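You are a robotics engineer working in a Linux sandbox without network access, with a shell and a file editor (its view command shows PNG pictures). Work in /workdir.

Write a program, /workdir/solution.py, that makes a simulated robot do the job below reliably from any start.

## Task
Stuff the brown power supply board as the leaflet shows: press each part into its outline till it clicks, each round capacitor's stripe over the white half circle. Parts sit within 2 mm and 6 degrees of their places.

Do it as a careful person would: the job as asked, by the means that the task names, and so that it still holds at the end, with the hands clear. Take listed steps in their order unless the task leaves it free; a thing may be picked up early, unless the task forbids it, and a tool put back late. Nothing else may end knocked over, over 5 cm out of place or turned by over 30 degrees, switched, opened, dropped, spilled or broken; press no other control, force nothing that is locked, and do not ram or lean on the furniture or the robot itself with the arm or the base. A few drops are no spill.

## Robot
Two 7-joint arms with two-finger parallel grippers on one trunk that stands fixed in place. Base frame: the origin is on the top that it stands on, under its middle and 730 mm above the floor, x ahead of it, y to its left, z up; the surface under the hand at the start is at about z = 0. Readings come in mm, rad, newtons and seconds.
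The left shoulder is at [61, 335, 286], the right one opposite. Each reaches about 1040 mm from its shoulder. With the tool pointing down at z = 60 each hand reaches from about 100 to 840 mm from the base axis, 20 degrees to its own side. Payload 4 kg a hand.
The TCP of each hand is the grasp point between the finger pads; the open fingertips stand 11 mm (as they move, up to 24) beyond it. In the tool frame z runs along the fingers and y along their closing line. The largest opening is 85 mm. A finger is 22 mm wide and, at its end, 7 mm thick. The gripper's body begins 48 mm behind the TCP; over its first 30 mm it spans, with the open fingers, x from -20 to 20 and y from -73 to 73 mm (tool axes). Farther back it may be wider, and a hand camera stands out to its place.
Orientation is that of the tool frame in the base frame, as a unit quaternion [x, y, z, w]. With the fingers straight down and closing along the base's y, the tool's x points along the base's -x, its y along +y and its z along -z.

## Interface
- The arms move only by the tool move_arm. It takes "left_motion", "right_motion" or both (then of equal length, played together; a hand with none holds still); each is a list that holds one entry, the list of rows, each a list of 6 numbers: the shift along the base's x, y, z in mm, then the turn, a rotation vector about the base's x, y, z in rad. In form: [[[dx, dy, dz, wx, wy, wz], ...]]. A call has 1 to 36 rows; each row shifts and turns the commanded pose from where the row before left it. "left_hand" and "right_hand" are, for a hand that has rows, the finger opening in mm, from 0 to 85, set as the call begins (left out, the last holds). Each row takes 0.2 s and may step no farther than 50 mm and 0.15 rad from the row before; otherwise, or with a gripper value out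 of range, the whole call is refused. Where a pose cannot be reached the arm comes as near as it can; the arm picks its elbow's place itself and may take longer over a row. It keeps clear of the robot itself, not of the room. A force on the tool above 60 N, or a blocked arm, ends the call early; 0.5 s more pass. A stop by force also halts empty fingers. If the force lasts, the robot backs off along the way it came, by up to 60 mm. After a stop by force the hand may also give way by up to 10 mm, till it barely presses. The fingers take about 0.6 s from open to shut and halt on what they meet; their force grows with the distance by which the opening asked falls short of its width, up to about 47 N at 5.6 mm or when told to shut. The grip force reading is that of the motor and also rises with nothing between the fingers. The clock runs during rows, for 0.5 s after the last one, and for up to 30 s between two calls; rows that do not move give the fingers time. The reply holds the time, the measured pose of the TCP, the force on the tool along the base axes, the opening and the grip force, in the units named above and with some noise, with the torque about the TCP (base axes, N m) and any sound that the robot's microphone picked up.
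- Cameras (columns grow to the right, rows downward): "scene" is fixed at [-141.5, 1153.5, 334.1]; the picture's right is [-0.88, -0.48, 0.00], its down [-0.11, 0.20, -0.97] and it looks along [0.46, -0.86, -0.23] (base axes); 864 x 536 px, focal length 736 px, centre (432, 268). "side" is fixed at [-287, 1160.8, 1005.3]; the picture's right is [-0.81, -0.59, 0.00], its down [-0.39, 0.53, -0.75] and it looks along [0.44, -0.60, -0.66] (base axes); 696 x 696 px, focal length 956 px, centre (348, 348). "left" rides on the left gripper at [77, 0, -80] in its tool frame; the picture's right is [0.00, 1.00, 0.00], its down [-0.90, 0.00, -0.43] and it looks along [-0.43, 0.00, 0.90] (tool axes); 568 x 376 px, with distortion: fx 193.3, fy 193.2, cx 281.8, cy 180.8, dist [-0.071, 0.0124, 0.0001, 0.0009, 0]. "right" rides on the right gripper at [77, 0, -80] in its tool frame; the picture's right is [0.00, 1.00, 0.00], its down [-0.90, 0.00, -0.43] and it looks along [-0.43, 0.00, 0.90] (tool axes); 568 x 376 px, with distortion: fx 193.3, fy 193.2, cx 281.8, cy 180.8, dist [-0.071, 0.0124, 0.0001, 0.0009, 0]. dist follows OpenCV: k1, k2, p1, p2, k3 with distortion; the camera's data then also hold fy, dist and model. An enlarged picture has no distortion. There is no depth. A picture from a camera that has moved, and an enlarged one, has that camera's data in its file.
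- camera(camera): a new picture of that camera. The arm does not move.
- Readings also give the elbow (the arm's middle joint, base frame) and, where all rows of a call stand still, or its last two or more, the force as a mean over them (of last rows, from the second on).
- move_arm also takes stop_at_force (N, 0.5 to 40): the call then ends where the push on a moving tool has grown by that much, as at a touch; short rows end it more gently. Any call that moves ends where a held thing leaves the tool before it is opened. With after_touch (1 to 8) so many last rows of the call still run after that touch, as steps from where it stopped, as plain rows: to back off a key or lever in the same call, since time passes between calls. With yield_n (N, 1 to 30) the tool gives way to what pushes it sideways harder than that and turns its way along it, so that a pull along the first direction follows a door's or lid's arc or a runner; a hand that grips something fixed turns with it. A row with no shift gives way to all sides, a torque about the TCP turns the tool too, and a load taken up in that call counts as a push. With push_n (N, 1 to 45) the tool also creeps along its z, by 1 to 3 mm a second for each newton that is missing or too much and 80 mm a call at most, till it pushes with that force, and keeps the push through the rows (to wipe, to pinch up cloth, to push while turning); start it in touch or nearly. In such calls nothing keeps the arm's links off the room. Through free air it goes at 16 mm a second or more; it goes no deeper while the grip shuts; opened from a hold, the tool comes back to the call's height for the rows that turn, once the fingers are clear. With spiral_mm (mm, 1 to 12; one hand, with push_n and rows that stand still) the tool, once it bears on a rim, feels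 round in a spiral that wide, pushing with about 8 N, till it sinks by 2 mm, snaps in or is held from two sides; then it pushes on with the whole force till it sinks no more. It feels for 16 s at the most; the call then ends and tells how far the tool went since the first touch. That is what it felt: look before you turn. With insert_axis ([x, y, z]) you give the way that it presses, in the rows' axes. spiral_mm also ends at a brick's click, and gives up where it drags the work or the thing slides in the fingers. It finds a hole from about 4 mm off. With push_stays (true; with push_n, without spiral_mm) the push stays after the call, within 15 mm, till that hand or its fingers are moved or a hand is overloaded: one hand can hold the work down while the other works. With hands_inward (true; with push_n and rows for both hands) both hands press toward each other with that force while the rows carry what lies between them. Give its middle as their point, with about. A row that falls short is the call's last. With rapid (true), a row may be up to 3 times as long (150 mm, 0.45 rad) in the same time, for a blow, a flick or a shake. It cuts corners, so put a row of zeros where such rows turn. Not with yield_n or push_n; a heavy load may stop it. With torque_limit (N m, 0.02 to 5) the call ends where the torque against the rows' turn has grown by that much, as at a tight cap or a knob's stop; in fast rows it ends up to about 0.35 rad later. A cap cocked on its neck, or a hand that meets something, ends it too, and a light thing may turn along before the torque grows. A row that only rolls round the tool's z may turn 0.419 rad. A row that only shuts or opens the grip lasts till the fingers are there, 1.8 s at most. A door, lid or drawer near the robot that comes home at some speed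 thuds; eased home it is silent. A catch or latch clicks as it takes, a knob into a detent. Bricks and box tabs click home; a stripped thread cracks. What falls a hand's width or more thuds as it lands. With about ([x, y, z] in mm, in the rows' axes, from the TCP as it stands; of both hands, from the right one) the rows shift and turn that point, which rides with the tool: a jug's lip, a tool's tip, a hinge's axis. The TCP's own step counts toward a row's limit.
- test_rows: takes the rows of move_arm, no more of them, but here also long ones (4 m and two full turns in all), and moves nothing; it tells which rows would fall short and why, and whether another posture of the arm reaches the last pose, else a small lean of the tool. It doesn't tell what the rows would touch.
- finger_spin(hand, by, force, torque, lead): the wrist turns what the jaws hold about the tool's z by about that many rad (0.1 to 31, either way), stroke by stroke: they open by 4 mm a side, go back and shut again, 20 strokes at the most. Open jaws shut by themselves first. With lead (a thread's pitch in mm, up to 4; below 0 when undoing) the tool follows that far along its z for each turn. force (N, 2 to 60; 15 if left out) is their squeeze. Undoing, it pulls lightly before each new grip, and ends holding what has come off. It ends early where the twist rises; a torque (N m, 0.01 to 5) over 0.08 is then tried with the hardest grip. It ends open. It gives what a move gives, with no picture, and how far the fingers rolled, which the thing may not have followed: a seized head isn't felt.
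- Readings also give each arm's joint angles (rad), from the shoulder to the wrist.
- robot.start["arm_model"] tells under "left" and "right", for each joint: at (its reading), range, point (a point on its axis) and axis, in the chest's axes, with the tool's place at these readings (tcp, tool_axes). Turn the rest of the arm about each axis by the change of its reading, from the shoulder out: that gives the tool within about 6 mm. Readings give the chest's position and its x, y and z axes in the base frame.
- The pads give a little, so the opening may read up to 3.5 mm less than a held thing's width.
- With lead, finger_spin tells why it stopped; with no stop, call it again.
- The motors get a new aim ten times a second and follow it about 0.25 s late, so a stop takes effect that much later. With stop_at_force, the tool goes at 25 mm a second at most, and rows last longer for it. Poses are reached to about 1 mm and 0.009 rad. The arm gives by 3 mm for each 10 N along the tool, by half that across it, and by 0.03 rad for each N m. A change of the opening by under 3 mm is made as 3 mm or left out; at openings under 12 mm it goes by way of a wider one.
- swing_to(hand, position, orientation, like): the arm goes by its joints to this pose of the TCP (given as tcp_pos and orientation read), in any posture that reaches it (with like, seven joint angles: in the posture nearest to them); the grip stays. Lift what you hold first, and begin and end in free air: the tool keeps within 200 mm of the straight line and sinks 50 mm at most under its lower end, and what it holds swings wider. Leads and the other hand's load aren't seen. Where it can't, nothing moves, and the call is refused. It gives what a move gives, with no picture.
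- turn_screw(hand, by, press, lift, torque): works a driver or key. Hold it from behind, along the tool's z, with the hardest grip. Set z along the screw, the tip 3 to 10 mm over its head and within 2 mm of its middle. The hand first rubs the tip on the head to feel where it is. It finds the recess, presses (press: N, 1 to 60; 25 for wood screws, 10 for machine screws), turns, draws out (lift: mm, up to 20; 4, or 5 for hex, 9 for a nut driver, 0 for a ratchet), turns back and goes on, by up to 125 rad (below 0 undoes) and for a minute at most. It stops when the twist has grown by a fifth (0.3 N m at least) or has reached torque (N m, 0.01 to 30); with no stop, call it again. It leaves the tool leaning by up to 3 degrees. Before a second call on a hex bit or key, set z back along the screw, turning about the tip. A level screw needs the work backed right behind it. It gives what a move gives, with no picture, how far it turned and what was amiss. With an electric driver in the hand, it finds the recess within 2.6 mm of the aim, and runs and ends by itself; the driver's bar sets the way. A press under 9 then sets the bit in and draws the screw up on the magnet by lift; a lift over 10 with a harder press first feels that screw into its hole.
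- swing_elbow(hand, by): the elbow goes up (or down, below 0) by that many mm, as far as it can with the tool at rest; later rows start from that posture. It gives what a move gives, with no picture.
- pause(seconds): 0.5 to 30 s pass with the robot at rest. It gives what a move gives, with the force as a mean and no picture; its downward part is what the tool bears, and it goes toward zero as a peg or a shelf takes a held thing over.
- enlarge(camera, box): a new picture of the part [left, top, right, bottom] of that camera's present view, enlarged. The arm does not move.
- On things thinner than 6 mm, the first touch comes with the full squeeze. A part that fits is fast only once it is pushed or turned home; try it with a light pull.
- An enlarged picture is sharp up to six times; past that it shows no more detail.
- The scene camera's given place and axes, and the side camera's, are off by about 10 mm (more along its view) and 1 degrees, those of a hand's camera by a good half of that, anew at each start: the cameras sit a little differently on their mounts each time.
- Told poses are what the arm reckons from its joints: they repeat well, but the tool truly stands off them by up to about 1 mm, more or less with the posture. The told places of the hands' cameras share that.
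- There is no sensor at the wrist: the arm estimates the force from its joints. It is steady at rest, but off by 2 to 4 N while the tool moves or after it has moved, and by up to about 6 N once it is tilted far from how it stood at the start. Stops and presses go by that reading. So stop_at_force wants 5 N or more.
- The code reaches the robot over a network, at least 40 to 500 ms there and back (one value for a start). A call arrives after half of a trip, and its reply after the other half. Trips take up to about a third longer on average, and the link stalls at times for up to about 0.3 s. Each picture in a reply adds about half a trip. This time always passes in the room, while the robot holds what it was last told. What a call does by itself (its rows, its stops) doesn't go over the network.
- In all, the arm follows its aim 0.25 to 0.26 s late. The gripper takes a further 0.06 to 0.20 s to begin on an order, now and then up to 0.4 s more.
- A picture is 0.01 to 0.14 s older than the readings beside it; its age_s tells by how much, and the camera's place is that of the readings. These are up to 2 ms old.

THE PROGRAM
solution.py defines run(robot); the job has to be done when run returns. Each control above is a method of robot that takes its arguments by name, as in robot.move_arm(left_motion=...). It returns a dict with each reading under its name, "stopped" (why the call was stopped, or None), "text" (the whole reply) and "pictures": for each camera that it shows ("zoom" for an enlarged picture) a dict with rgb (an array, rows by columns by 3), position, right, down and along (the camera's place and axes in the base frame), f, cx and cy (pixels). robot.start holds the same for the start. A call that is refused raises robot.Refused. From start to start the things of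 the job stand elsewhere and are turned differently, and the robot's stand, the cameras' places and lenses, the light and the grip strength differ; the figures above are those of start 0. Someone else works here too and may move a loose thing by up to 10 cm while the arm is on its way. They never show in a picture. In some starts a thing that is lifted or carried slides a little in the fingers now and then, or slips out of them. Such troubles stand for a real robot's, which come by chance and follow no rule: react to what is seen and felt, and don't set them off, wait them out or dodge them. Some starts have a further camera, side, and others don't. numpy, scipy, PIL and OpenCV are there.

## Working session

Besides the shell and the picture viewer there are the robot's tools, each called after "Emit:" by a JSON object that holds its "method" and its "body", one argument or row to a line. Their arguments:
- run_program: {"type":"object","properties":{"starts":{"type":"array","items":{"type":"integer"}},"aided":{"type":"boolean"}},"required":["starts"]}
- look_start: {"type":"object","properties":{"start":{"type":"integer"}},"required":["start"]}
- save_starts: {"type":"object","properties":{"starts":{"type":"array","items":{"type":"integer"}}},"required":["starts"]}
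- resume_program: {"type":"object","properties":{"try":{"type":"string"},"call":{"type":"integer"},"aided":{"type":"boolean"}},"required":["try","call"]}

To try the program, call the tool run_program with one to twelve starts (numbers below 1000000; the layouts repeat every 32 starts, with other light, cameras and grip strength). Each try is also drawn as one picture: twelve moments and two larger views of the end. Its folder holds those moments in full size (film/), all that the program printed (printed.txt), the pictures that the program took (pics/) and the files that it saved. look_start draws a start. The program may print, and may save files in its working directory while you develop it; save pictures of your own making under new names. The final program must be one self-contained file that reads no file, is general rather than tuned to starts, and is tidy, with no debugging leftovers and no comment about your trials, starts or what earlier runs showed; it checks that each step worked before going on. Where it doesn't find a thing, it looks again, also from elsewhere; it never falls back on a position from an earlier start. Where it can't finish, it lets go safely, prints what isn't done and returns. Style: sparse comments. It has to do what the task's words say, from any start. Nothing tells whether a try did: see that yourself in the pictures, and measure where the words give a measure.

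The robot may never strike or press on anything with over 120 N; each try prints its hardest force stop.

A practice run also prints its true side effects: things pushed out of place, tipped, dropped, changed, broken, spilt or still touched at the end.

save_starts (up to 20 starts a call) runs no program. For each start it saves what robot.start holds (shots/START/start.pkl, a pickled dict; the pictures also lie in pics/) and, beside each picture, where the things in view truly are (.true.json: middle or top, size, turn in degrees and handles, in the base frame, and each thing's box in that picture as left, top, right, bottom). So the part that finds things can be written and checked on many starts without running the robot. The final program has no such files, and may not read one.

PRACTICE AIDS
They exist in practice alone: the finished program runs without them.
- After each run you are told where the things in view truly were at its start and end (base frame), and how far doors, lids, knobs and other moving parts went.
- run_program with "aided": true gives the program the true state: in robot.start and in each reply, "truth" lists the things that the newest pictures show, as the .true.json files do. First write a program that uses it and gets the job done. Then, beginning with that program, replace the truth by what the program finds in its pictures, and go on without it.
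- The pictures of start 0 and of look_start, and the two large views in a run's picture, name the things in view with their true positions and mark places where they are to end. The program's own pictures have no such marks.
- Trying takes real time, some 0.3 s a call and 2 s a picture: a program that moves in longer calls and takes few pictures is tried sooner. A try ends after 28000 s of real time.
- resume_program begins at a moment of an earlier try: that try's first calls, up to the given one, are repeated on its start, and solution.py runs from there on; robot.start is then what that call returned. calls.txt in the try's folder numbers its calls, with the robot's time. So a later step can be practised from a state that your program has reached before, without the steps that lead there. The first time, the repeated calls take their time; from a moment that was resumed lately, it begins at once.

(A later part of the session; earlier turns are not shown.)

```bash
cd /workdir && cat src/f_*.py src/g_*.py
```

```text
# The bench and what lies on it

AREA = np.array([(-425, 580), (-340, 415)])
FIXTURE = [Solid(125, 85, (24, BOARD_TOP)), Solid(131, 91, (18, 24))]
FIXTURE += [Solid(10, y, (0, z), shift(x)) for x in (-100, 100) for y, z in [(86, 18), (106, 3)]]
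FIXTURE += [Solid(4.5, 4.5, (0, 5.5), shift(x, y), 4.5) for x in (-100, 100) for y in (-97, 97)]
PAD_TOP, LEAFLET, LEAN = 13.0, np.array([420, 0, 300]), 29
SURE = 0.6
# The kinds that a clue may stand for.
CLUES = {'blue': ['relay'], 'red': ['red'], 'green': ['green'], 'teal': ['teal'], 'yellow': ['yellow', 'large'],
         'cream': ['long', 'short'], 'brown': ['brown'], 'copper': ['choke'], 'dark': ['black', 'choke', 'teal'],
         'any': ['sink', 'short', 'black', 'long']}


class Part:
    def __init__(self, kind, pose, score=1.0):
        self.kind, self.pose, self.score = kind, pose, score
        self.middle = apply(pose, kind.middle)
        self.solids = [s.moved(pose) for s in kind.solids]
        self.moves, self.tried = 0, []

    def moved(self, T):
        return Part(self.kind, T @ self.pose, self.score)

    def apart(self, other):
        return norm(self.middle - other.middle), apart(self.pose, other.pose)[1]

    def overlaps(self, other):
        return min(self.solids[0].distance(other.middle), other.solids[0].distance(self.middle)) < 2.5


def lead(found):
    """By how much the best of some fits beats the best one that differs from it."""
    best = found[0]
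    return best.score - max([p.score for p in found if best.kind.differ(best.pose, p.pose)] + [0])


def easel(foot, width, height):
    return [Solid(width / 2, (0, 20), (0, height), foot @ turn(X, -LEAN)), Solid(width / 2, (0, 0.66 * height), (0, 2), foot),
            Solid(width / 2 - 70, (0.35 * height, 0.66 * height), (0, 0.55 * height), foot)]


class Bench:
    """The fixed things round the board, the loose parts and the seated ones."""

    def __init__(self, board):
        self.board, self.plane = board, aimed(Z, board[:3, 1], np.r_[board[:2, 3], 0])
        self.table = Solid(3000, 3000, (-100, 0))
        self.fixture = [s.moved(shift(z=board[2, 3] - BOARD_TOP) @ self.plane) for s in FIXTURE]
        self.bounds = [Solid(3000, (AREA[1, 1] + 5, 900), (0, 2000), self.plane), Solid((AREA[0, 1], 3000), (-120, 900), (0, 170), self.plane)]
        self.bounds += easel(self.plane @ shift(AREA[0, 1] + 540, 185), 1000, 320)
        self.leaflet = easel(self.plane @ shift(0, 150), 3000, 330)
        self.pads, self.loose, self.seated = [], [], []

    def fixed(self):
        return self.fixture + self.pads + self.leaflet + self.bounds

    def room(self):
        """What a travelling arm keeps clear of."""
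        top = max([30] + [p.kind.high[2] for p in self.seated])
        return [Solid(3000, 3000, (-100, 42)), Solid(131, 91, (-30, top), self.board)] + self.leaflet + self.bounds

    def solids(self, without=()):
        return self.fixed() + [s for p in self.loose + self.seated if p not in without for s in p.solids]

    def ground(self, P):
        """The height of the table, pad or board under some points."""
        tops = self.fixture + self.pads
        return 200 - np.min([s.entry(P * [1, 1, 0] + 200 * Z, -Z * np.ones_like(P)) for s in tops + [self.table]], 0)

    def settled(self, part):
        """The part set down on what it nearly touches."""
        P = apply(part.pose, part.kind.hull)
        drop = (P[:, 2] - self.ground(P)).min()
        return part.moved(shift(z=-drop * (abs(drop) < 1.6)))

    def seat(self, slot):
        return self.board @ shift(*slot[1:])

    def find_pads(self, views):
        xs, ys = (np.arange(*span, 1.5) for span in AREA)
        plane, votes = shift(z=PAD_TOP) @ self.plane, 0
        for view in views:
            image, seen = view.flat(plane, xs, ys)
            votes = votes + seen * (likeness(COLOURS['pink'], *hues(image, view.white)) - 0.4)
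        mask = cv2.morphologyEx((votes > 0).astype('u1'), cv2.MORPH_OPEN, np.ones((15, 15)))
        self.pads = []
        for contour in cv2.findContours(mask, cv2.RETR_EXTERNAL, cv2.CHAIN_APPROX_SIMPLE)[0]:
            corners = apply(plane, np.c_[cv2.boxPoints(cv2.minAreaRect(contour))[:, ::-1] * 1.5 + AREA[:, 0], np.zeros(4)])
            long, short = sorted(np.diff(corners[:3], axis=0), key=norm, reverse=True)
            if norm(short) > 80:
                pose, x, y = aimed(Z, long, corners.mean(0) * [1, 1, 0]), norm(short) / 2, norm(long) / 2
                self.pads += [Solid(x, y, (0, PAD_TOP), pose), Solid(x + 2.5, y + 2.5, (0, 6), pose)]
                debug('pad', apply(inv(self.plane), pose[:3, 3]), 2 * x, 2 * y, np.degrees(np.arccos(abs(unit(long)[0]))))

    def find_leaflet(self, views):
        """Places the leaflet behind the board where its outline is lighter inside than outside."""
        t = np.linspace(0.05, 0.95, 12)
        outline = np.vstack([grid([-0.5, 0.5], [0], t), grid(t - 0.5, [0], [0, 1])]) * LEAFLET
        outward = np.vstack([grid([-1, 1], [0], 0 * t), grid(0 * t, [0], [-1, 1])])
        images = [np.log(cv2.GaussianBlur(v.rgb.mean(2, dtype='f4'), (0, 0), 0.8) + 20) for v in views]
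        tries = grid(np.arange(-80, 220, 10), np.arange(150, 250, 10), np.arange(-12, 13, 3))
        for band in (14, 10, 7, 5, 4, 3):
            feet = self.plane @ frame(None, tries * [1, 1, 0]) @ turn(Z, tries[:, 2])
            rims = [apply(feet @ turn(X, -LEAN), outline + d * outward) for d in (-band, band)]
            total = 0
            for view, image in zip(views, images):
                inner, outer = (sample(image, view.pixels(rim)) for rim in rims)
                total = total + (np.clip(inner - outer, -0.25, 0.25) * (inner * outer > 0)).mean(1)
            best = np.argsort(-total)[:10]
            self.leaflet = easel(feet[best[0]], *LEAFLET[::2])
            last = tries[best[0]]
            tries = RANDOM.normal(tries[best].repeat(50, 0), np.multiply(band, [0.4, 0.4, 0.1]))
        debug('leaflet', last, total.max())

    def clues(self, view):
        """Places where a picture shows a part's colour, or anything at all ('any'): colour, strength and place."""
        eye, size = view.pose[:3, 3], np.array(view.rgb.shape[1::-1])
        way = view.pose[:3, :3] @ np.r_[(size / 2 - view.centre) / view.f, 1]
        shrink = max(1, view.f * abs(way[2]) / eye[2] / 1.3)
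        image = cv2.resize(view.rgb, None, fx=1 / shrink, fy=1 / shrink, interpolation=cv2.INTER_AREA)
        uv = (np.dstack(np.indices(image.shape[:2])[::-1]) + 0.5) * shrink - 0.5
        rays = np.dstack([(uv - view.centre) / view.f, np.ones(uv.shape[:2])]) @ view.pose[:3, :3].T
        few, sight = rays[::2, ::2].copy(), eye + np.outer(np.linspace(0, -eye[2] / way[2], 8), way)
        # Table, board, pads, their dark rims, the fixture's feet, and what hides the bench.
        groups = [[self.table], self.fixture[:1], self.pads[::2], self.fixture[1:2] + self.pads[1::2], self.fixture[2:],
                  view.solids + self.leaflet + self.bounds + [p.solids[0] for p in self.seated]]
        groups = [[s.entry(eye, few) for s in group if s.distance(sight).min() < 220] for group in groups]
        what = np.argmin([np.min(group + [np.full(few.shape[:2], 1e4)], 0) for group in groups], 0)
        what = cv2.resize(what.astype('u1'), image.shape[1::-1], interpolation=cv2.INTER_NEAREST)
        height = np.array([0, BOARD_TOP, PAD_TOP, 0, 0, 0])[what] + 11
        P = eye + rays * (height - eye[2])[..., None] / np.minimum(rays[..., 2:], -1e-3)
        local = apply(inv(self.plane), P)[..., :2]
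        what[((local < AREA[:, 0]) | (local > AREA[:, 1])).any(2)] = 5

        def within(*kinds, margin=5):
            return cv2.erode(np.isin(what, kinds).astype('u1'), np.ones((margin, margin)))

        hue, saturation, brightness = hues(image, view.white)
        around = cv2.medianBlur(brightness.astype('u1'), 101) + 5.0
        colours, log = (hue, saturation, 130 * brightness / around), cv2.GaussianBlur(np.log(brightness + 20), (0, 0), 0.7)
        edges = np.hypot(cv2.Sobel(log, -1, 1, 0), cv2.Sobel(log, -1, 0, 1)) / 8
        edges -= cv2.morphologyEx(edges, cv2.MORPH_OPEN, np.ones((5, 5)))
        maps = {key: likeness(COLOURS[key], *colours) * within(0, 1, 2, 3, 4) for key in CLUES if key not in ('any', 'dark')}
        maps['dark'] = likeness(COLOURS['dark'], hue, saturation, 170 * brightness / around) * within(0, 1, 2, 4)
        maps['any'] = np.clip(edges / 0.015 - 0.7, 0, 1) * within(0, margin=7) + likeness(COLOURS['metal'], *colours) * within(1, 2, margin=9) / 2
        found = []
        for key, evidence in maps.items():
            evidence = cv2.GaussianBlur(evidence.astype('f4'), (0, 0), 11 if key == 'any' else 7)
            evidence = evidence - cv2.blur(evidence, (71, 71))
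            peaks = (evidence == cv2.dilate(evidence, np.ones((17, 17)))) & (evidence > 0.04)
            if key in ('yellow', 'cream', 'brown', 'copper', 'any'):
                evidence[what == 1] *= 0.5
            found += [(key, strength, place) for strength, place in zip(evidence[peaks], P[peaks])]
        return found

    def fit(self, views, kind, place, leaning=False):
        """The poses near a place that the pictures support best, the best first."""
        spread = 4 + 0.5 * kind.reach
        rough, fine = ([Chip(v, place, kind.reach + spread + 8, scale, self.solids()) for v in views] for scale in (2, 4.5))
        place, steps = np.r_[place[:2], self.ground(place)], np.linspace(-spread, spread, 2 * int(spread / 2.5) + 1)
        if leaning:
            poses = frame(Rot.random(1500, RANDOM).as_matrix())
            poses = np.array([kind.rested(T, place * [1, 1, 0] + max(place[2] - 13, 0) * Z) for T in poses])
            shifts = grid(steps[::2], steps[::2], [0, 5, 10, 15])
        else:
            poses = shift(*place) @ (turn(Z, np.arange(0, 360, 12))[:, None] @ kind.rests).reshape(-1, 4, 4)
            shifts = grid(steps, steps, [0])
        poses, scores = sweep(kind, rough, poses, shifts, 2.0 if leaning else 1.1)
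        for count, angle, step in [(40, 10, 2), (16, 5, 1.2)][not leaning:]:
            seeds = distinct(kind, poses, scores, count, 4)
            turns = RANDOM.normal(0, np.radians(angle), (12, 6)) * [0, 0, 0, 1, 1, 1] * (np.arange(12) > 0)[:, None]
            poses = np.vstack([nudged(T, turns, kind.middle) for T in seeds])
            poses, scores = sweep(kind, rough, poses, step * grid(*[(-1, 0, 1)] * 3), 0.6 * step)
        poses = np.array([refine(kind, rough, T, (1.5, 1, 0.7)) for T in distinct(kind, poses, scores, 10, 3)])
        found, around = [], self.fixed() + [self.table]
        for _ in range(3):
            before = found[0].score if found else -9
            for T in distinct(kind, poses, np.array([judge(kind, fine, T, 0.7) for T in poses]), 5, 1.5):
                T = refine(kind, fine, T, (1, 0.7, 0.5, 0.35, 0.3))
                gap = clearance(around, apply(T, kind.faces[:, :3])).min()
                found.append(Part(kind, T, judge(kind, fine, T) - 0.08 * max(-2 - gap, 0)))
            found.sort(key=lambda p: -p.score)
            if found[0].score < before + 0.02:
                break
            poses = found[0].pose @ np.vstack([kind.twins, frame(None, 5 * np.r_[np.eye(3), -np.eye(3)])])
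        return found

    def track(self, views, part, play, axes=np.eye(3), twins=False):
        """The poses near a part's expected one that the pictures support best, the best first."""
        kind, play, around = part.kind, np.array(play, float), self.solids([part])
        rough, fine = ([Chip(v, part.middle, kind.reach + 3 * play[:3].max() + 7, scale, around, SHADED) for v in views] for scale in (2, 5.5))
        turns = np.c_[np.zeros((60, 3)), np.radians(RANDOM.normal(0, 1.5 * play[3:], (60, 3))) @ axes.T]
        shifts = grid(*[np.arange(-int(2 * p), int(2 * p) + 1) * 1.4 for p in play[:3]]) @ axes.T
        poses = distinct(kind, *sweep(kind, rough, nudged(part.pose, turns, kind.middle), shifts, 1.0), 4, 2)

        def fitted(T, anchor, wide=1.0):
            T = refine(kind, fine, T, (wide, 0.7, 0.5, 0.35, 0.3, 0.25, 0.25), anchor, play, axes)
            away = np.array([apply(T, kind.middle) - part.middle, np.degrees(rotvec(T[:3, :3] @ anchor[:3, :3].T))]) @ axes
            T, stripe = read_top(fine, kind, T) if kind.round else (T, 0)
            fit = Part(kind, T, judge(kind, fine, T) + 0.15 * stripe - 0.05 * max(norm(away.ravel() / play) - 1, 0))
            fit.offset = fine[-1].pose[:3, 3] - fine[-1].told[:3, 3]
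            return fit

        found = [fitted(part.pose, part.pose, 0.7)] + [fitted(T, part.pose) for T in [part.pose, *poses]]
        if twins:
            best = max(found, key=lambda p: p.score).pose
            found += [fitted(T, T) for T in best @ kind.twins if kind.differ(T, best) or kind.round]
        return sorted(found, key=lambda p: -p.score)


# Finding the loose parts

SIGHTS = np.r_[[-Z], slant(range(0, 360, 30), [20, 38, 55, 75, 95])]
STRONG = {'blue': 0.2, 'red': 0.2, 'green': 0.2, 'teal': 0.2, 'yellow': 0.3, 'cream': 0.3, 'brown': 0.3, 'copper': 0.3,
          'dark': 0.35, 'any': 0.2}


class Scout:
    def __init__(self, rig, bench):
        self.rig, self.bench, self.barren = rig, bench, []

    def overview(self, place, hands=HANDS):
        """Enlarged pictures of the bench round a place, or none if no camera gets there."""
        rig, sights = self.rig, np.r_[[-Z], slant(range(0, 360, 45), [10, 20])]
        hand = self.stand(hands, place, sights, 400, 12 * np.hypot(*sights.T[:2]))
        if hand is None:
            return []
        around = aimed(-Z, (rig.pose(hand) @ rig.mount[hand])[:3, 1], place)
        return rig.close_ups(hand, apply(around, grid([-225, 225], [-170, 170], [0])), zoom=4)

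    def stand(self, hands, place, sights, distance, costs):
        """Brings the camera of an empty hand to a line of sight, and tells which."""
        rig, options = self.rig, []
        for hand in hands:
            if rig.load[hand] is None:
                holder = rig.joints(OTHER[hand]) if rig.load[OTHER[hand]] else None
                Q, cost = rig.postures(hand, rig.viewpoints(hand, place, sights, distance), other=holder, travel=0.7)
                cost = cost + np.repeat(costs, len(cost) // len(costs))
                for i in np.argsort(cost)[:min(12, np.isfinite(cost).sum())]:
                    gap = rig.gaps(hand, np.linspace(rig.joints(hand), Q[i], 10), holder).min()
                    options.append((cost[i] + 0.06 * max(10 - gap, 0), hand, Q[i]))
        for _, hand, q in sorted(options, key=lambda o: o[0])[:4]:
            try:
                rig.travel(hand, q)
            except Trouble as trouble:
                debug('stand', trouble)
                continue
            rig.call('pause', seconds=0.5)
            return hand
        return None

    def stations(self):
        x, y = self.bench.board[:2, 3]
        return [('right', (190, y - 240)), ('right', (x + 220, y - 260)), ('right', (x + 220, y - 500)), ('right', (190, y - 490)),
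                ('left', (210, y - 20)), ('left', (x + 190, y)), ('left', (x + 220, y + 270)), ('left', (190, y + 270))]

    def first_survey(self):
        rig, bench, tiles, wide = self.rig, self.bench, [], []
        rig.room = bench.room()
        _TAG[0] = 'survey'
        for hand, spot in self.stations():
            tiles += self.overview(np.r_[spot, 0], [hand])
            wide.append(rig.picture(hand))
        for hand in HANDS:
            mine = [v for v in tiles + wide if v.hand == hand]
            pixels = np.vstack([cv2.blur(v.rgb, (5, 5))[::8, ::8] for v in mine])
            _, saturation, brightness = hues(pixels, np.ones(3))
            grey = np.median(pixels[(saturation < 0.2) & (brightness > 70) & (brightness < 235)], 0)
            rig.white[hand] = grey / grey.mean()
            for view in mine:
                view.white = rig.white[hand]
        bench.find_pads(tiles)
        bench.find_leaflet(wide)
        rig.room = bench.room()
        self.follow(tiles, 34)

    def look(self, place, reach, wish):
        """A close picture of a place, along a free line of sight; wish rates each of the SIGHTS."""
        rig = self.rig
        probes = place + 0.45 * reach * np.array([0 * Z, X, Y, -X, -Y])
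        eyes = (place - 185 * SIGHTS)[:, None]
        near = self.bench.solids() + FRAME_SOLIDS + [s for h in HANDS if rig.load[h] for s in rig.solids(h)]
        near = [s.entry(eyes, unit(probes - eyes)) < 178 for s in near if 0 < s.distance(place) < 185]
        costs = 12 * (np.any(near + [np.zeros((len(SIGHTS), 5))], 0).mean(1) - wish)
        order = np.array([i for i in np.argsort(costs) if eyes[i, 0, 2] > 95])
        for some, distance in [(order[:7], 185), (order[7:20], 185), (order[:20], 250), (order[20:], 210)]:
            hand = self.stand(HANDS, place, SIGHTS[some], distance, costs[some])
            if hand:
                return rig.glance(hand, place, reach)
        raise Trouble('no camera gets a look at a part')

    def another_look(self, place, reach, views, wish=0):
        """A look from a new side."""
        before = unit([place - v.pose[:3, 3] for v in views])
        return self.look(place, reach, wish + 1.5 * np.minimum(norm(SIGHTS[:, None] - before, axis=2).min(1), 0.75))

    def identify(self, views, keys, place):
        found = max((self.bench.fit(views, KINDS[key], place) for key in keys), key=lambda f: f[0].score)
        if found[0].score < 0.85:
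            found = max([found] + [self.bench.fit(views, KINDS[key], place, leaning=True) for key in keys], key=lambda f: f[0].score)
        return found

    def inspect(self, keys, place):
        """Looks whether a part of some kinds lies at a place, and notes it."""
        bench, reach, steep = self.bench, max(KINDS[key].reach for key in keys) + 8, -0.5 * SIGHTS[:, 2]
        views = [self.look(place, reach, 4 * steep)]
        views.append(self.another_look(place, reach, views, steep))
        found = self.identify(views, keys, place)
        while found[0].score > 0.3 and (len(views) < 3 or len(views) < 4 and found[0].score > SURE and lead(found) < 0.05):
            views.append(self.another_look(found[0].middle, reach, views, steep + 0.8 * SIGHTS @ found[0].pose[:3, 2]))
            found = self.identify(views, keys, place)
        part = bench.settled(found[0])
        debug('inspect', _TAG[0], keys, place, part.kind.label, 'score %.2f lead %.2f' % (part.score, lead(found)), len(views), part.middle, part.pose[2, :3], round(self.rig.state['time']))
        rivals = [p for p in bench.loose if p.overlaps(part)]
        if part.score < SURE or any(p.score > part.score for p in rivals) or any(p.overlaps(part) for p in bench.seated):
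            return None
        bench.loose = [p for p in bench.loose if p not in rivals] + [part]
        return part

    def lacking(self):
        have = [p.kind for p in self.bench.loose + self.bench.seated]
        return [key for key in KINDS for _ in range(NEEDED[key] - have.count(KINDS[key]))]

    def follow(self, tiles, most, found=lambda: False):
        """Inspects the strong clues in some pictures and those that may stand for a lacking part, till a test holds."""
        bench, tried = self.bench, []

        def repeats(key, place, among):
            return sum(norm((place - p)[:2]) < 16 and k == key for k, p in among)

        clues = [(strength / STRONG[key] * 0.7 ** repeats(key, place, self.barren), key, place)
                 for view in tiles for key, strength, place in bench.clues(view)]
        clues.sort(key=lambda c: (c[0] < 1, max(list(CLUES).index(c[1]), 6) * (c[0] >= 1), -c[0]))
        for rank, key, place in clues:
            lacking, keys = self.lacking(), CLUES[key]
            known = min([p.solids[0].distance(np.r_[place[:2], p.middle[2]]) for p in bench.loose + bench.seated] + [99]) < 7
            wanted = rank >= (0.45 if set(keys) & set(lacking) else 1)
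            if known or not wanted or repeats(key, place, tried) or len(tried) >= most or found():
                continue
            tried.append((key, place))
            _TAG[0] = 'clue %d %s %.2f %.1f %.1f %.1f' % (len(tried), key, rank, *place)
            try:
                if not self.inspect(keys + sorted(set(lacking) - set(keys)) * (len(lacking) < 3), place):
                    self.barren.append((key, place))
            except Trouble as trouble:
                debug('follow', trouble)
                continue

    def search(self, found, rounds=6):
        """Looks for lacking parts till a test holds: where one was last handled, then all over the bench, each time from elsewhere."""
        near = self.rig.focus[:2]
        stations = sorted([spot for _, spot in self.stations()], key=lambda spot: norm(spot - near))
        for spots in [[near], stations[:3], stations[3:], stations, stations, stations][:rounds]:
            if found():
                break
            _TAG[0] = 'search'
            tiles = [v for spot in spots for v in self.overview(np.r_[spot + RANDOM.uniform(-50, 50, 2), 0])]
            self.follow(tiles, 3 + len(spots), found)
        return found()
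```

```bash
cd /workdir && cat src/h_*.py
```

```text
# Choosing how to hold a part

COARSE, FINE = (np.vstack([s.points(step * (1 + i)) for i, s in enumerate(finger_solids(0)[:4:2])]) - fingertip(0) * Z
                for step in (11, 2.5))
FLIPS = turn(Z, [0, 180])


class Hold:
    """The pose of a tool in the frame of a part, the part's width there, and the gap beside each finger as it comes."""

    def __init__(self, pose, width, cost, gap=4.0, **more):
        self.pose, self.width, self.cost, self.gap, self.opening = pose, width, cost, gap, width + 2 * gap
        self.__dict__.update(more)

    def gaps(self, solids, part_pose=np.eye(4)):
        """How far the fingers and the rest of the hand keep from some solids."""
        body = np.vstack([s.points(8 if i < 4 else 16) for i, s in enumerate(hand_solids(self.opening)[4:])])
        return [clearance(solids, apply(part_pose @ self.pose, P), 12).min() for P in (finger_cloud(FINE, self.width, self.gap), body)]


def finger_cloud(points, width, gap):
    width = np.asarray(width)[..., None, None]
    P = points + Y * (width / 2 + gap * (points[:, 1:2] > 3)) + Z * fingertip(width)
    return np.concatenate([P, P * [1, -1, 1]], -2)


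def risk(gap, usual):
    return np.where(gap > 0.35 * usual, (usual / np.clip(gap, 0.1, 3 * usual)) ** 2, np.inf)


def holds(kind, R, sway=99):
    """The holds with the tool turned by R: their poses, widths, costs for how little the pads bear on, and where they bear."""
    hull = kind.hull @ R
    low, high = hull.min(0), hull.max(0)
    tips = np.c_[kind.pins, np.full(len(kind.pins), 0.3 - PIN)] @ R * [1, 0, 1]
    cells = np.vstack([grid(np.arange(low[0] + 0.4, high[0]), [0], np.arange(low[2] + 0.4, high[2])), tips])
    enter, leave = np.array([piece.span(cells @ R.T, R[:, 1]) for piece in kind.pieces]).transpose(1, 0, 2)
    sides = np.array([np.where(leave > enter, side, -99).max(0) for side in (leave, -enter)], 'f4')
    cells, sides = cells[sides[0] > -99][:, ::2].astype('f4'), sides[:, sides[0] > -99]
    sway = int(min(sway, (high[0] - low[0]) / 2 + 7))
    spots = grid(kind.middle @ R[:, 0] + np.arange(-sway, sway + 1), np.arange(low[2] + 3, min(high[2] + 3, low[2] + 34))).astype('f4')
    bite = np.minimum(11 - np.abs(cells[:, 0] - spots[:, :1]), spots[:, 1:] - cells[:, 1])
    faces, middles, spreads, bites = [], [], [], []
    for side in sides:
        faces.append(np.where(bite > -1, side, -99).max(1))
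        touch = ((bite > 1) & (side > faces[-1][:, None] - 0.35)).astype('f4')
        bites.append((touch * bite).max(1))
        touch /= touch.sum(1, keepdims=True) + 1e-6
        middles.append(touch @ cells)
        spreads.append(np.sqrt(np.maximum(touch @ (cells ** 2).sum(1) - (middles[-1] ** 2).sum(1), 0)))
    askew = np.maximum(norm(middles[0] - middles[1], axis=1) - np.ptp(spreads, axis=0), 0)
    cost = (3 / np.clip(np.min(bites, 0), 0.1, 10)) ** 2 + (1.6 / (np.mean(spreads, 0) + 0.3)) ** 2 + np.minimum(askew / 2.5, 1.7) ** 2
    good = (cost < 8) & (faces[0] + faces[1] > 6.5)
    width, centre = (faces[0] + faces[1])[good], (faces[0] - faces[1])[good] / 2
    poses = frame(R, np.c_[spots[good, 0], centre, spots[good, 1] - fingertip(width)] @ R.T)
    return poses, width, cost[good], np.insert(np.mean(middles, 0)[good], 1, centre, 1) @ R.T


def pick_turns(part):
    """Turns of the tool in the frame of a lying part, each with a cost; the dear ones grip it askew."""
    kind, down = part.kind, -part.pose[2, :3]
    closings = [(X, 0), (Y, 0), (Z, 2)]
    if kind.round:
        level = unit(np.cross(Z, down + 1e-6 * Y))
        closings = [(turn(Z, a)[:3, :3] @ level, 0) for a in range(0, 180, 15)] + closings[2:]
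    closings += [(c @ part.pose[:3, :3], 5) for c in slant(range(0, 180, 12), 90)]
    found = []
    for closing, cost in closings:
        square = [a for a in np.r_[np.eye(3), -np.eye(3)] if abs(a @ closing) < 1e-3 and a @ down > 0.57]
        steep = turn(closing, [0, 15, -15, 30, -30, 45, -45])[:, :3, :3] @ unit(down - closing * (down @ closing))
        for way in square + [a for a in steep if a @ down > 0.57 and all(a @ b < 0.995 for b in square)]:
            found.append((cost + 3 * (1 - way @ down) + 0.15 * (np.abs(way).max() < 0.999), aimed(way, closing)[:3, :3]))
    return sorted(found, key=lambda f: f[0])


class Planner:
    def __init__(self, rig, bench):
        self.rig, self.bench = rig, bench

    def entries(self, hand, goals, way=None, backs=(70, 100, 135), beyond=3):
        """For each goal of the tool, a posture to come from along the tool or another way, and its cost."""
        rig, goals = self.rig, np.reshape(goals, (-1, 1, 4, 4))
        way = goals[..., :3, 2] if way is None else way
        Q, cost = rig.postures(hand, frame(None, -np.array(backs)[:, None] * way) @ goals, travel=0.2)
        Q, cost = Q.reshape(len(goals), -1, 7), cost.reshape(len(goals), -1) + np.arange(len(backs))
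        Q, cost = Q[np.arange(len(Q)), cost.argmin(1)], cost.min(1)
        some = np.isfinite(cost)
        if some.any():
            ends, ok = rig.chain[hand].solve((frame(None, beyond * way) @ goals)[some], Q[some], rounds=12)
            ok &= (np.abs(ends - Q[some]).max(1) < 0.9) & (ends[:, 3] > 0.5) & (rig.gaps(hand, ends, at_work=True) > 5)
            cost[some] += np.where(ok, 8 * np.maximum(0.8 - ends[:, 3], 0), np.inf)
        return Q, cost

    def last_holds(self, kind, seat):
        """Holds from above with which a hand can press a part home, the cheapest first. Near its base an arm has to lean the tool."""
        around = [s for p in self.bench.seated for s in p.solids] + [self.bench.fixture[0].moved(shift(z=1.5))]
        leans, found = np.array([0, 9, -9, 17, -17, 25, -25]), []
        turns = (turn(Z, range(0, 360, 30 if kind.round else 90)) @ turn(X, 180))[:, None] @ turn(Y, leans)
        for hand in HANDS:
            efforts = self.entries(hand, seat @ shift(z=kind.high[2] / 2) @ turns @ shift(z=-23), -Z, (100, 140), 14)[1]
            for options, costs in zip(turns, 0.06 * efforts.reshape(len(turns), -1) + (leans / 22) ** 2):
                if np.isinf(costs.min()):
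                    continue
                poses, widths, cost, bearing = holds(kind, options[costs.argmin(), :3, :3], sway=7)
                gap = clearance(around, apply(seat @ poses, finger_cloud(COARSE, widths, 2.5)), 12).min(1)
                cost = cost + costs.min() + risk(gap, 2.2) + (norm(bearing[:, :2] - kind.middle[:2], axis=1) / 4) ** 2
                cost = cost + (((kind.middle - poses[:, :3, 3]) * poses[:, :3, 0]).sum(1) / 14) ** 2
                height = (poses[:, :3, 3] * poses[:, :3, 2]).sum(1) + fingertip(widths)
                height = height / poses[:, 2, 2]
                best = {round(height[i]): i for i in np.argsort(-cost) if np.isfinite(cost[i])}
                found += [Hold(flip @ poses[i], widths[i], cost[i], hand=hand, seat=seat @ flip, height=height[i])
                          for i in best.values() for flip in FLIPS[:2 - kind.keyed]]
        return sorted(found, key=lambda h: h.cost)

    def takings(self, first, lasts):
        """The best of the last holds that keep clear of the giving hand's hold, each with its cost and the postures to meet in."""
        giver = [s.moved(first.pose) for opening in (first.width, first.width + 9) for s in hand_solids(opening)]
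        lasts, found = [h for h in lasts if h.hand != first.hand], []
        if lasts:
            poses, widths, cost = (np.array([getattr(h, key) for h in lasts]) for key in ('pose', 'width', 'cost'))
            cost = cost + risk(clearance(giver[:6], apply(poses, finger_cloud(COARSE, widths, 4)), 12).min(1), 1.0)
            for i in np.argsort(cost)[:min(12, np.isfinite(cost).sum())]:
                fingers, body = lasts[i].gaps(giver)
                found.append((lasts[i].cost + risk(fingers, 1.0) + risk(body, 4), lasts[i]))
        return sorted([f for f in found if np.isfinite(f[0])], key=lambda f: f[0])

    def meeting(self, first, last):
        """Where one hand can offer a part to the other one: the giver's posture, or None."""
        rig, side = self.rig, 1 if last.hand == 'right' else -1
        ways = slant(side * np.array([50, 90, 130]), [25, 45, 65, 90])
        turns = (aimed(ways, X + 0.1 * Z)[:, None] @ turn(Z, range(0, 360, 20)) @ frame(last.pose[:3, :3].T)).reshape(-1, 4, 4)
        giving, taking = turns[:, :3, :3] @ first.pose[:3, 2], turns[:, :3, :3] @ last.pose[:3, 2]
        cost = 2 * norm(unit(taking - giving) - side * Y, axis=1) + 2 * np.maximum(giving[:, 2] + 0.5, 0)
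        turns, cost = turns[np.argsort(cost)[:30]], np.sort(cost)[:30]
        for place in [(320, -10, 165), (340, 0, 240), (400, -60, 300)]:
            poses = shift(*place) @ turns
            giver, giving = rig.postures(first.hand, poses @ first.pose, margin=18, travel=0.2)
            taker, taking = self.entries(last.hand, poses @ last.pose, backs=(75,))
            for i in np.argsort(cost + giving + taking)[:6]:
                if np.isfinite(giving[i] + taking[i]) and rig.gaps(last.hand, taker[i], giver[i])[0] > 3:
                    return giver[i]
        return None

    def way_out(self, part, hold):
        """A direction in which a gripped part comes free, and its cost."""
        around = self.bench.solids([part])
        P = apply(part.pose, np.vstack([part.kind.faces[::3, :3], apply(hold.pose, finger_cloud(COARSE, hold.width, 0))]))
        ways = np.r_[[Z, -(part.pose @ hold.pose)[:3, 2]], -slant(range(0, 360, 30), [25, 55, 85])]
        legs = np.array([(3, 0), (7, 0), (12, 0), (18, 0), (25, 0), (25, 8), (25, 18), (25, 30)])
        before = np.minimum(clearance(around, P, 3), 1.0)
        moved = P + (legs[:, :1] * ways[:, None] + legs[:, 1:] * Z)[:, :, None]
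        scrape = np.maximum(before - clearance(around, moved, 3), 0).max((1, 2))
        cost = np.maximum(scrape - 0.5, 0) + 0.5 * (1 - ways[:, 2])
        return ways[cost.argmin()], cost.min()

    def picks(self, part, lasts, R, base):
        """The most promising picks with one turn of the tool."""
        bench, found = self.bench, []
        poses, widths, cost, _ = holds(part.kind, R)
        above = apply(part.pose @ poses, finger_cloud(COARSE[COARSE[:, 2] > -1], widths, 2))[..., 2].min(1) > 0.5
        poses, widths, cost = poses[above], widths[above], cost[above]
        around, gaps = bench.solids([part]) + [bench.table.moved(shift(z=-1))], np.array([4.5, 2.5, 1.3])
        room = np.array([risk(clearance(around, apply(part.pose @ poses, finger_cloud(COARSE, widths, g)), 5).min(1), 1.4) for g in gaps])
        choice = (room + (1.3 / gaps[:, None]) ** 2).argmin(0)
        room = room[choice, np.arange(len(poses))]
        cost = cost + base + room + (1.3 / gaps[choice]) ** 2
        if not np.isfinite(cost).any():
            return found
        top = apply(poses, finger_cloud(COARSE[COARSE[:, 2] > -15], widths, 0))[..., 2].max(1)
        for hand in HANDS:
            onward = {'move': 0 * top + 3.5 + 3 * part.moves}
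            if base < 2:
                onward['give'] = np.min([h.cost + risk(h.height - top, 1.0) for h in lasts if h.hand != hand] + [top + np.inf], 0)
            for flip, effort in zip(FLIPS, self.entries(hand, part.pose @ poses[cost.argmin()] @ FLIPS)[1]):
                for aim, more in onward.items():
                    total = cost + more + 0.06 * effort
                    best = np.argsort(total)[:np.isfinite(total).sum()]
                    best = best[np.sort(np.unique(top[best].round(), return_index=True)[1])][:3]
                    found += [Hold(poses[i] @ flip, widths[i], total[i], gaps[choice[i]], hand=hand, aim=aim, room=room[i], onward=more[i])
                              for i in best]
        return found

    def complete(self, part, pick, lasts, limit):
        """Checks a pick closely and adds what that shows to its cost, as long as this keeps under a limit."""
        goal = part.pose @ pick.pose
        fingers, body = pick.gaps(self.bench.solids([part]) + [self.bench.table.moved(shift(z=-1))], part.pose)
        pick.cost += risk(fingers, 1.4) - pick.room + risk(body, 3)
        pick.cost += sum(4 for hand, T in part.tried if hand == pick.hand and max(apart(T, goal)) < 12)
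        if pick.cost < limit:
            (pick.entry,), (effort,) = self.entries(pick.hand, goal)
            pick.out, scrape = self.way_out(part, pick)
            pick.cost += scrape + 0.01 * effort
        if pick.cost < limit and pick.aim == 'give':
            rest, pick.cost = pick.cost - pick.onward, np.inf
            for cost, last in self.takings(pick, lasts)[:4]:
                if rest + cost < limit and self.meeting(pick, last) is not None:
                    pick.cost = rest + cost
                    break

    def plan(self, part, lasts):
        """The best way to pick a part up: to seat it, to give it to the other hand or to move it. None if there is none."""
        best, limit, turns = None, 40, pick_turns(part)
        found = [Hold(h.pose, h.width, h.cost, gap, hand=h.hand, aim='seat', room=-(1.3 / gap) ** 2, seat=h.seat)
                 for h in lasts if part.pose[2, :3] @ h.pose[:3, 2] < -0.7 for gap in (4.5, 2.5)]
        for low, high, enough in [(0, 0.1, 3.2), (0.1, 4.9, 8), (4.9, 99, 99)]:
            found += [p for base, R in turns if low <= base + 1e-6 < high for p in self.picks(part, lasts, R, base)]
            for pick in sorted(found, key=lambda p: p.cost)[:250]:
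                if pick.cost < limit:
                    self.complete(part, pick, lasts, limit)
                if pick.cost < limit:
                    best, limit = pick, pick.cost - 0.15
            found = []
            if best and best.cost < enough + 1.5 * (best.aim == 'move'):
                break
        return best

    def offer(self, first, lasts):
        for _, last in self.takings(first, lasts)[:6]:
            posture = self.meeting(first, last)
            if posture is not None:
                return posture
        raise Trouble('the other hand cannot take a part')

    def taking(self, first, lasts, part):
        """The best hold with which the other hand can take a part as it is offered, and the posture to come from."""
        rig, options = self.rig, []
        for cost, last in self.takings(first, lasts):
            (entry,), (effort,) = self.entries(last.hand, part.pose @ last.pose, backs=(75,))
            if np.isfinite(effort) and rig.gaps(last.hand, entry, rig.joints(first.hand))[0] > 0:
                away = max(apart(rig.pose(last.hand), part.pose @ last.pose @ shift(z=-75))) > 12
                options.append((cost + 0.03 * effort + 0.5 * away, last, entry))
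        return min(options, key=lambda o: o[0])[1:] if options else (None, None)

    def resting(self, hand):
        """A pose for a held part on a free spot that both hands reach, and the posture to come from."""
        bench, load = self.bench, self.rig.holding(hand)
        kind, along = load.kind, load.pose[2, :3]
        downs = np.array([Z, -Z, unit(along * [1, 1, 0] + 1e-6 * X)] if kind.round else [Z, -Z, X, -X, Y, -Y])
        down = downs[np.argmax(downs @ along - 0.3 * (downs[:, 2] < -0.9))]
        turns = turn(Z, range(0, 360, 30)) @ turn(X, 180) @ inv(aimed(down, X + 0.3 * Y + 0.2 * Z))
        spots = grid(np.arange(260, 560, 20), np.arange(-160, 200, 20), [0])
        ring = spots[:, None] + 50 * slant(range(0, 360, 30), 90)
        spots = spots + bench.ground(spots)[:, None] * Z
        level = np.abs(bench.ground(ring) - spots[:, 2:]).max(1) < 1
        free = clearance([s for s in bench.solids() if s not in bench.pads], spots + 15 * Z, 90)
        cost = norm(spots[:, :2] - [400, 0], axis=1) - 4 * free + 300 * ~level + 12 * spots[:, 2] + RANDOM.uniform(0, 20, len(spots))
        for spot in spots[np.argsort(cost)[:12]]:
            poses = np.array([kind.rested(T, spot) for T in turns])
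            entries, effort = self.entries(hand, poses @ inv(load.pose), -Z)
            if np.isfinite(effort.min()):
                return poses[effort.argmin()], entries[effort.argmin()]
        raise Trouble('there is no spot to lay a part on')

    def dragging(self, part):
        """How shut fingers can drag a part toward free space: the hand, its pose on the part, the posture to come from, and the way."""
        around, P = self.bench.solids([part]), apply(part.pose, part.kind.faces[::3, :3])
        ways = slant(range(0, 360, 20), 90)
        room = sum(clearance(around, P[P[:, 2] >= part.middle[2]] + far * ways[:, None], 5).min(1) for far in (8, 20, 35))
        way = ways[np.argmax(room + 2 * ways @ unit([380, 100, 0] - part.middle) + RANDOM.uniform(0, 2, len(ways)))]
        top = np.r_[part.middle[:2], P[:, 2].max()]
        turns = aimed(np.r_[[-Z], slant(range(0, 360, 60), 20)], X, top)[:, None] @ turn(Z, range(0, 360, 30))
        goals = turns.reshape(-1, 4, 4) @ shift(z=-fingertip(0))
        gap = clearance(around, apply(goals, finger_cloud(COARSE, 0, 0)), 8).min(1)
        options = []
        for hand in HANDS:
            entries, effort = self.entries(hand, goals, -Z)
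            cost = 0.1 * effort + risk(gap, 2) + 10 * (1 + goals[:, 2, 2])
            options.append((cost.min(), hand, goals[cost.argmin()], entries[cost.argmin()], way))
        cost, *best = min(options, key=lambda o: o[0])
        if np.isinf(cost):
            raise Trouble(f'a {part.kind.name} is out of reach')
        return best
```

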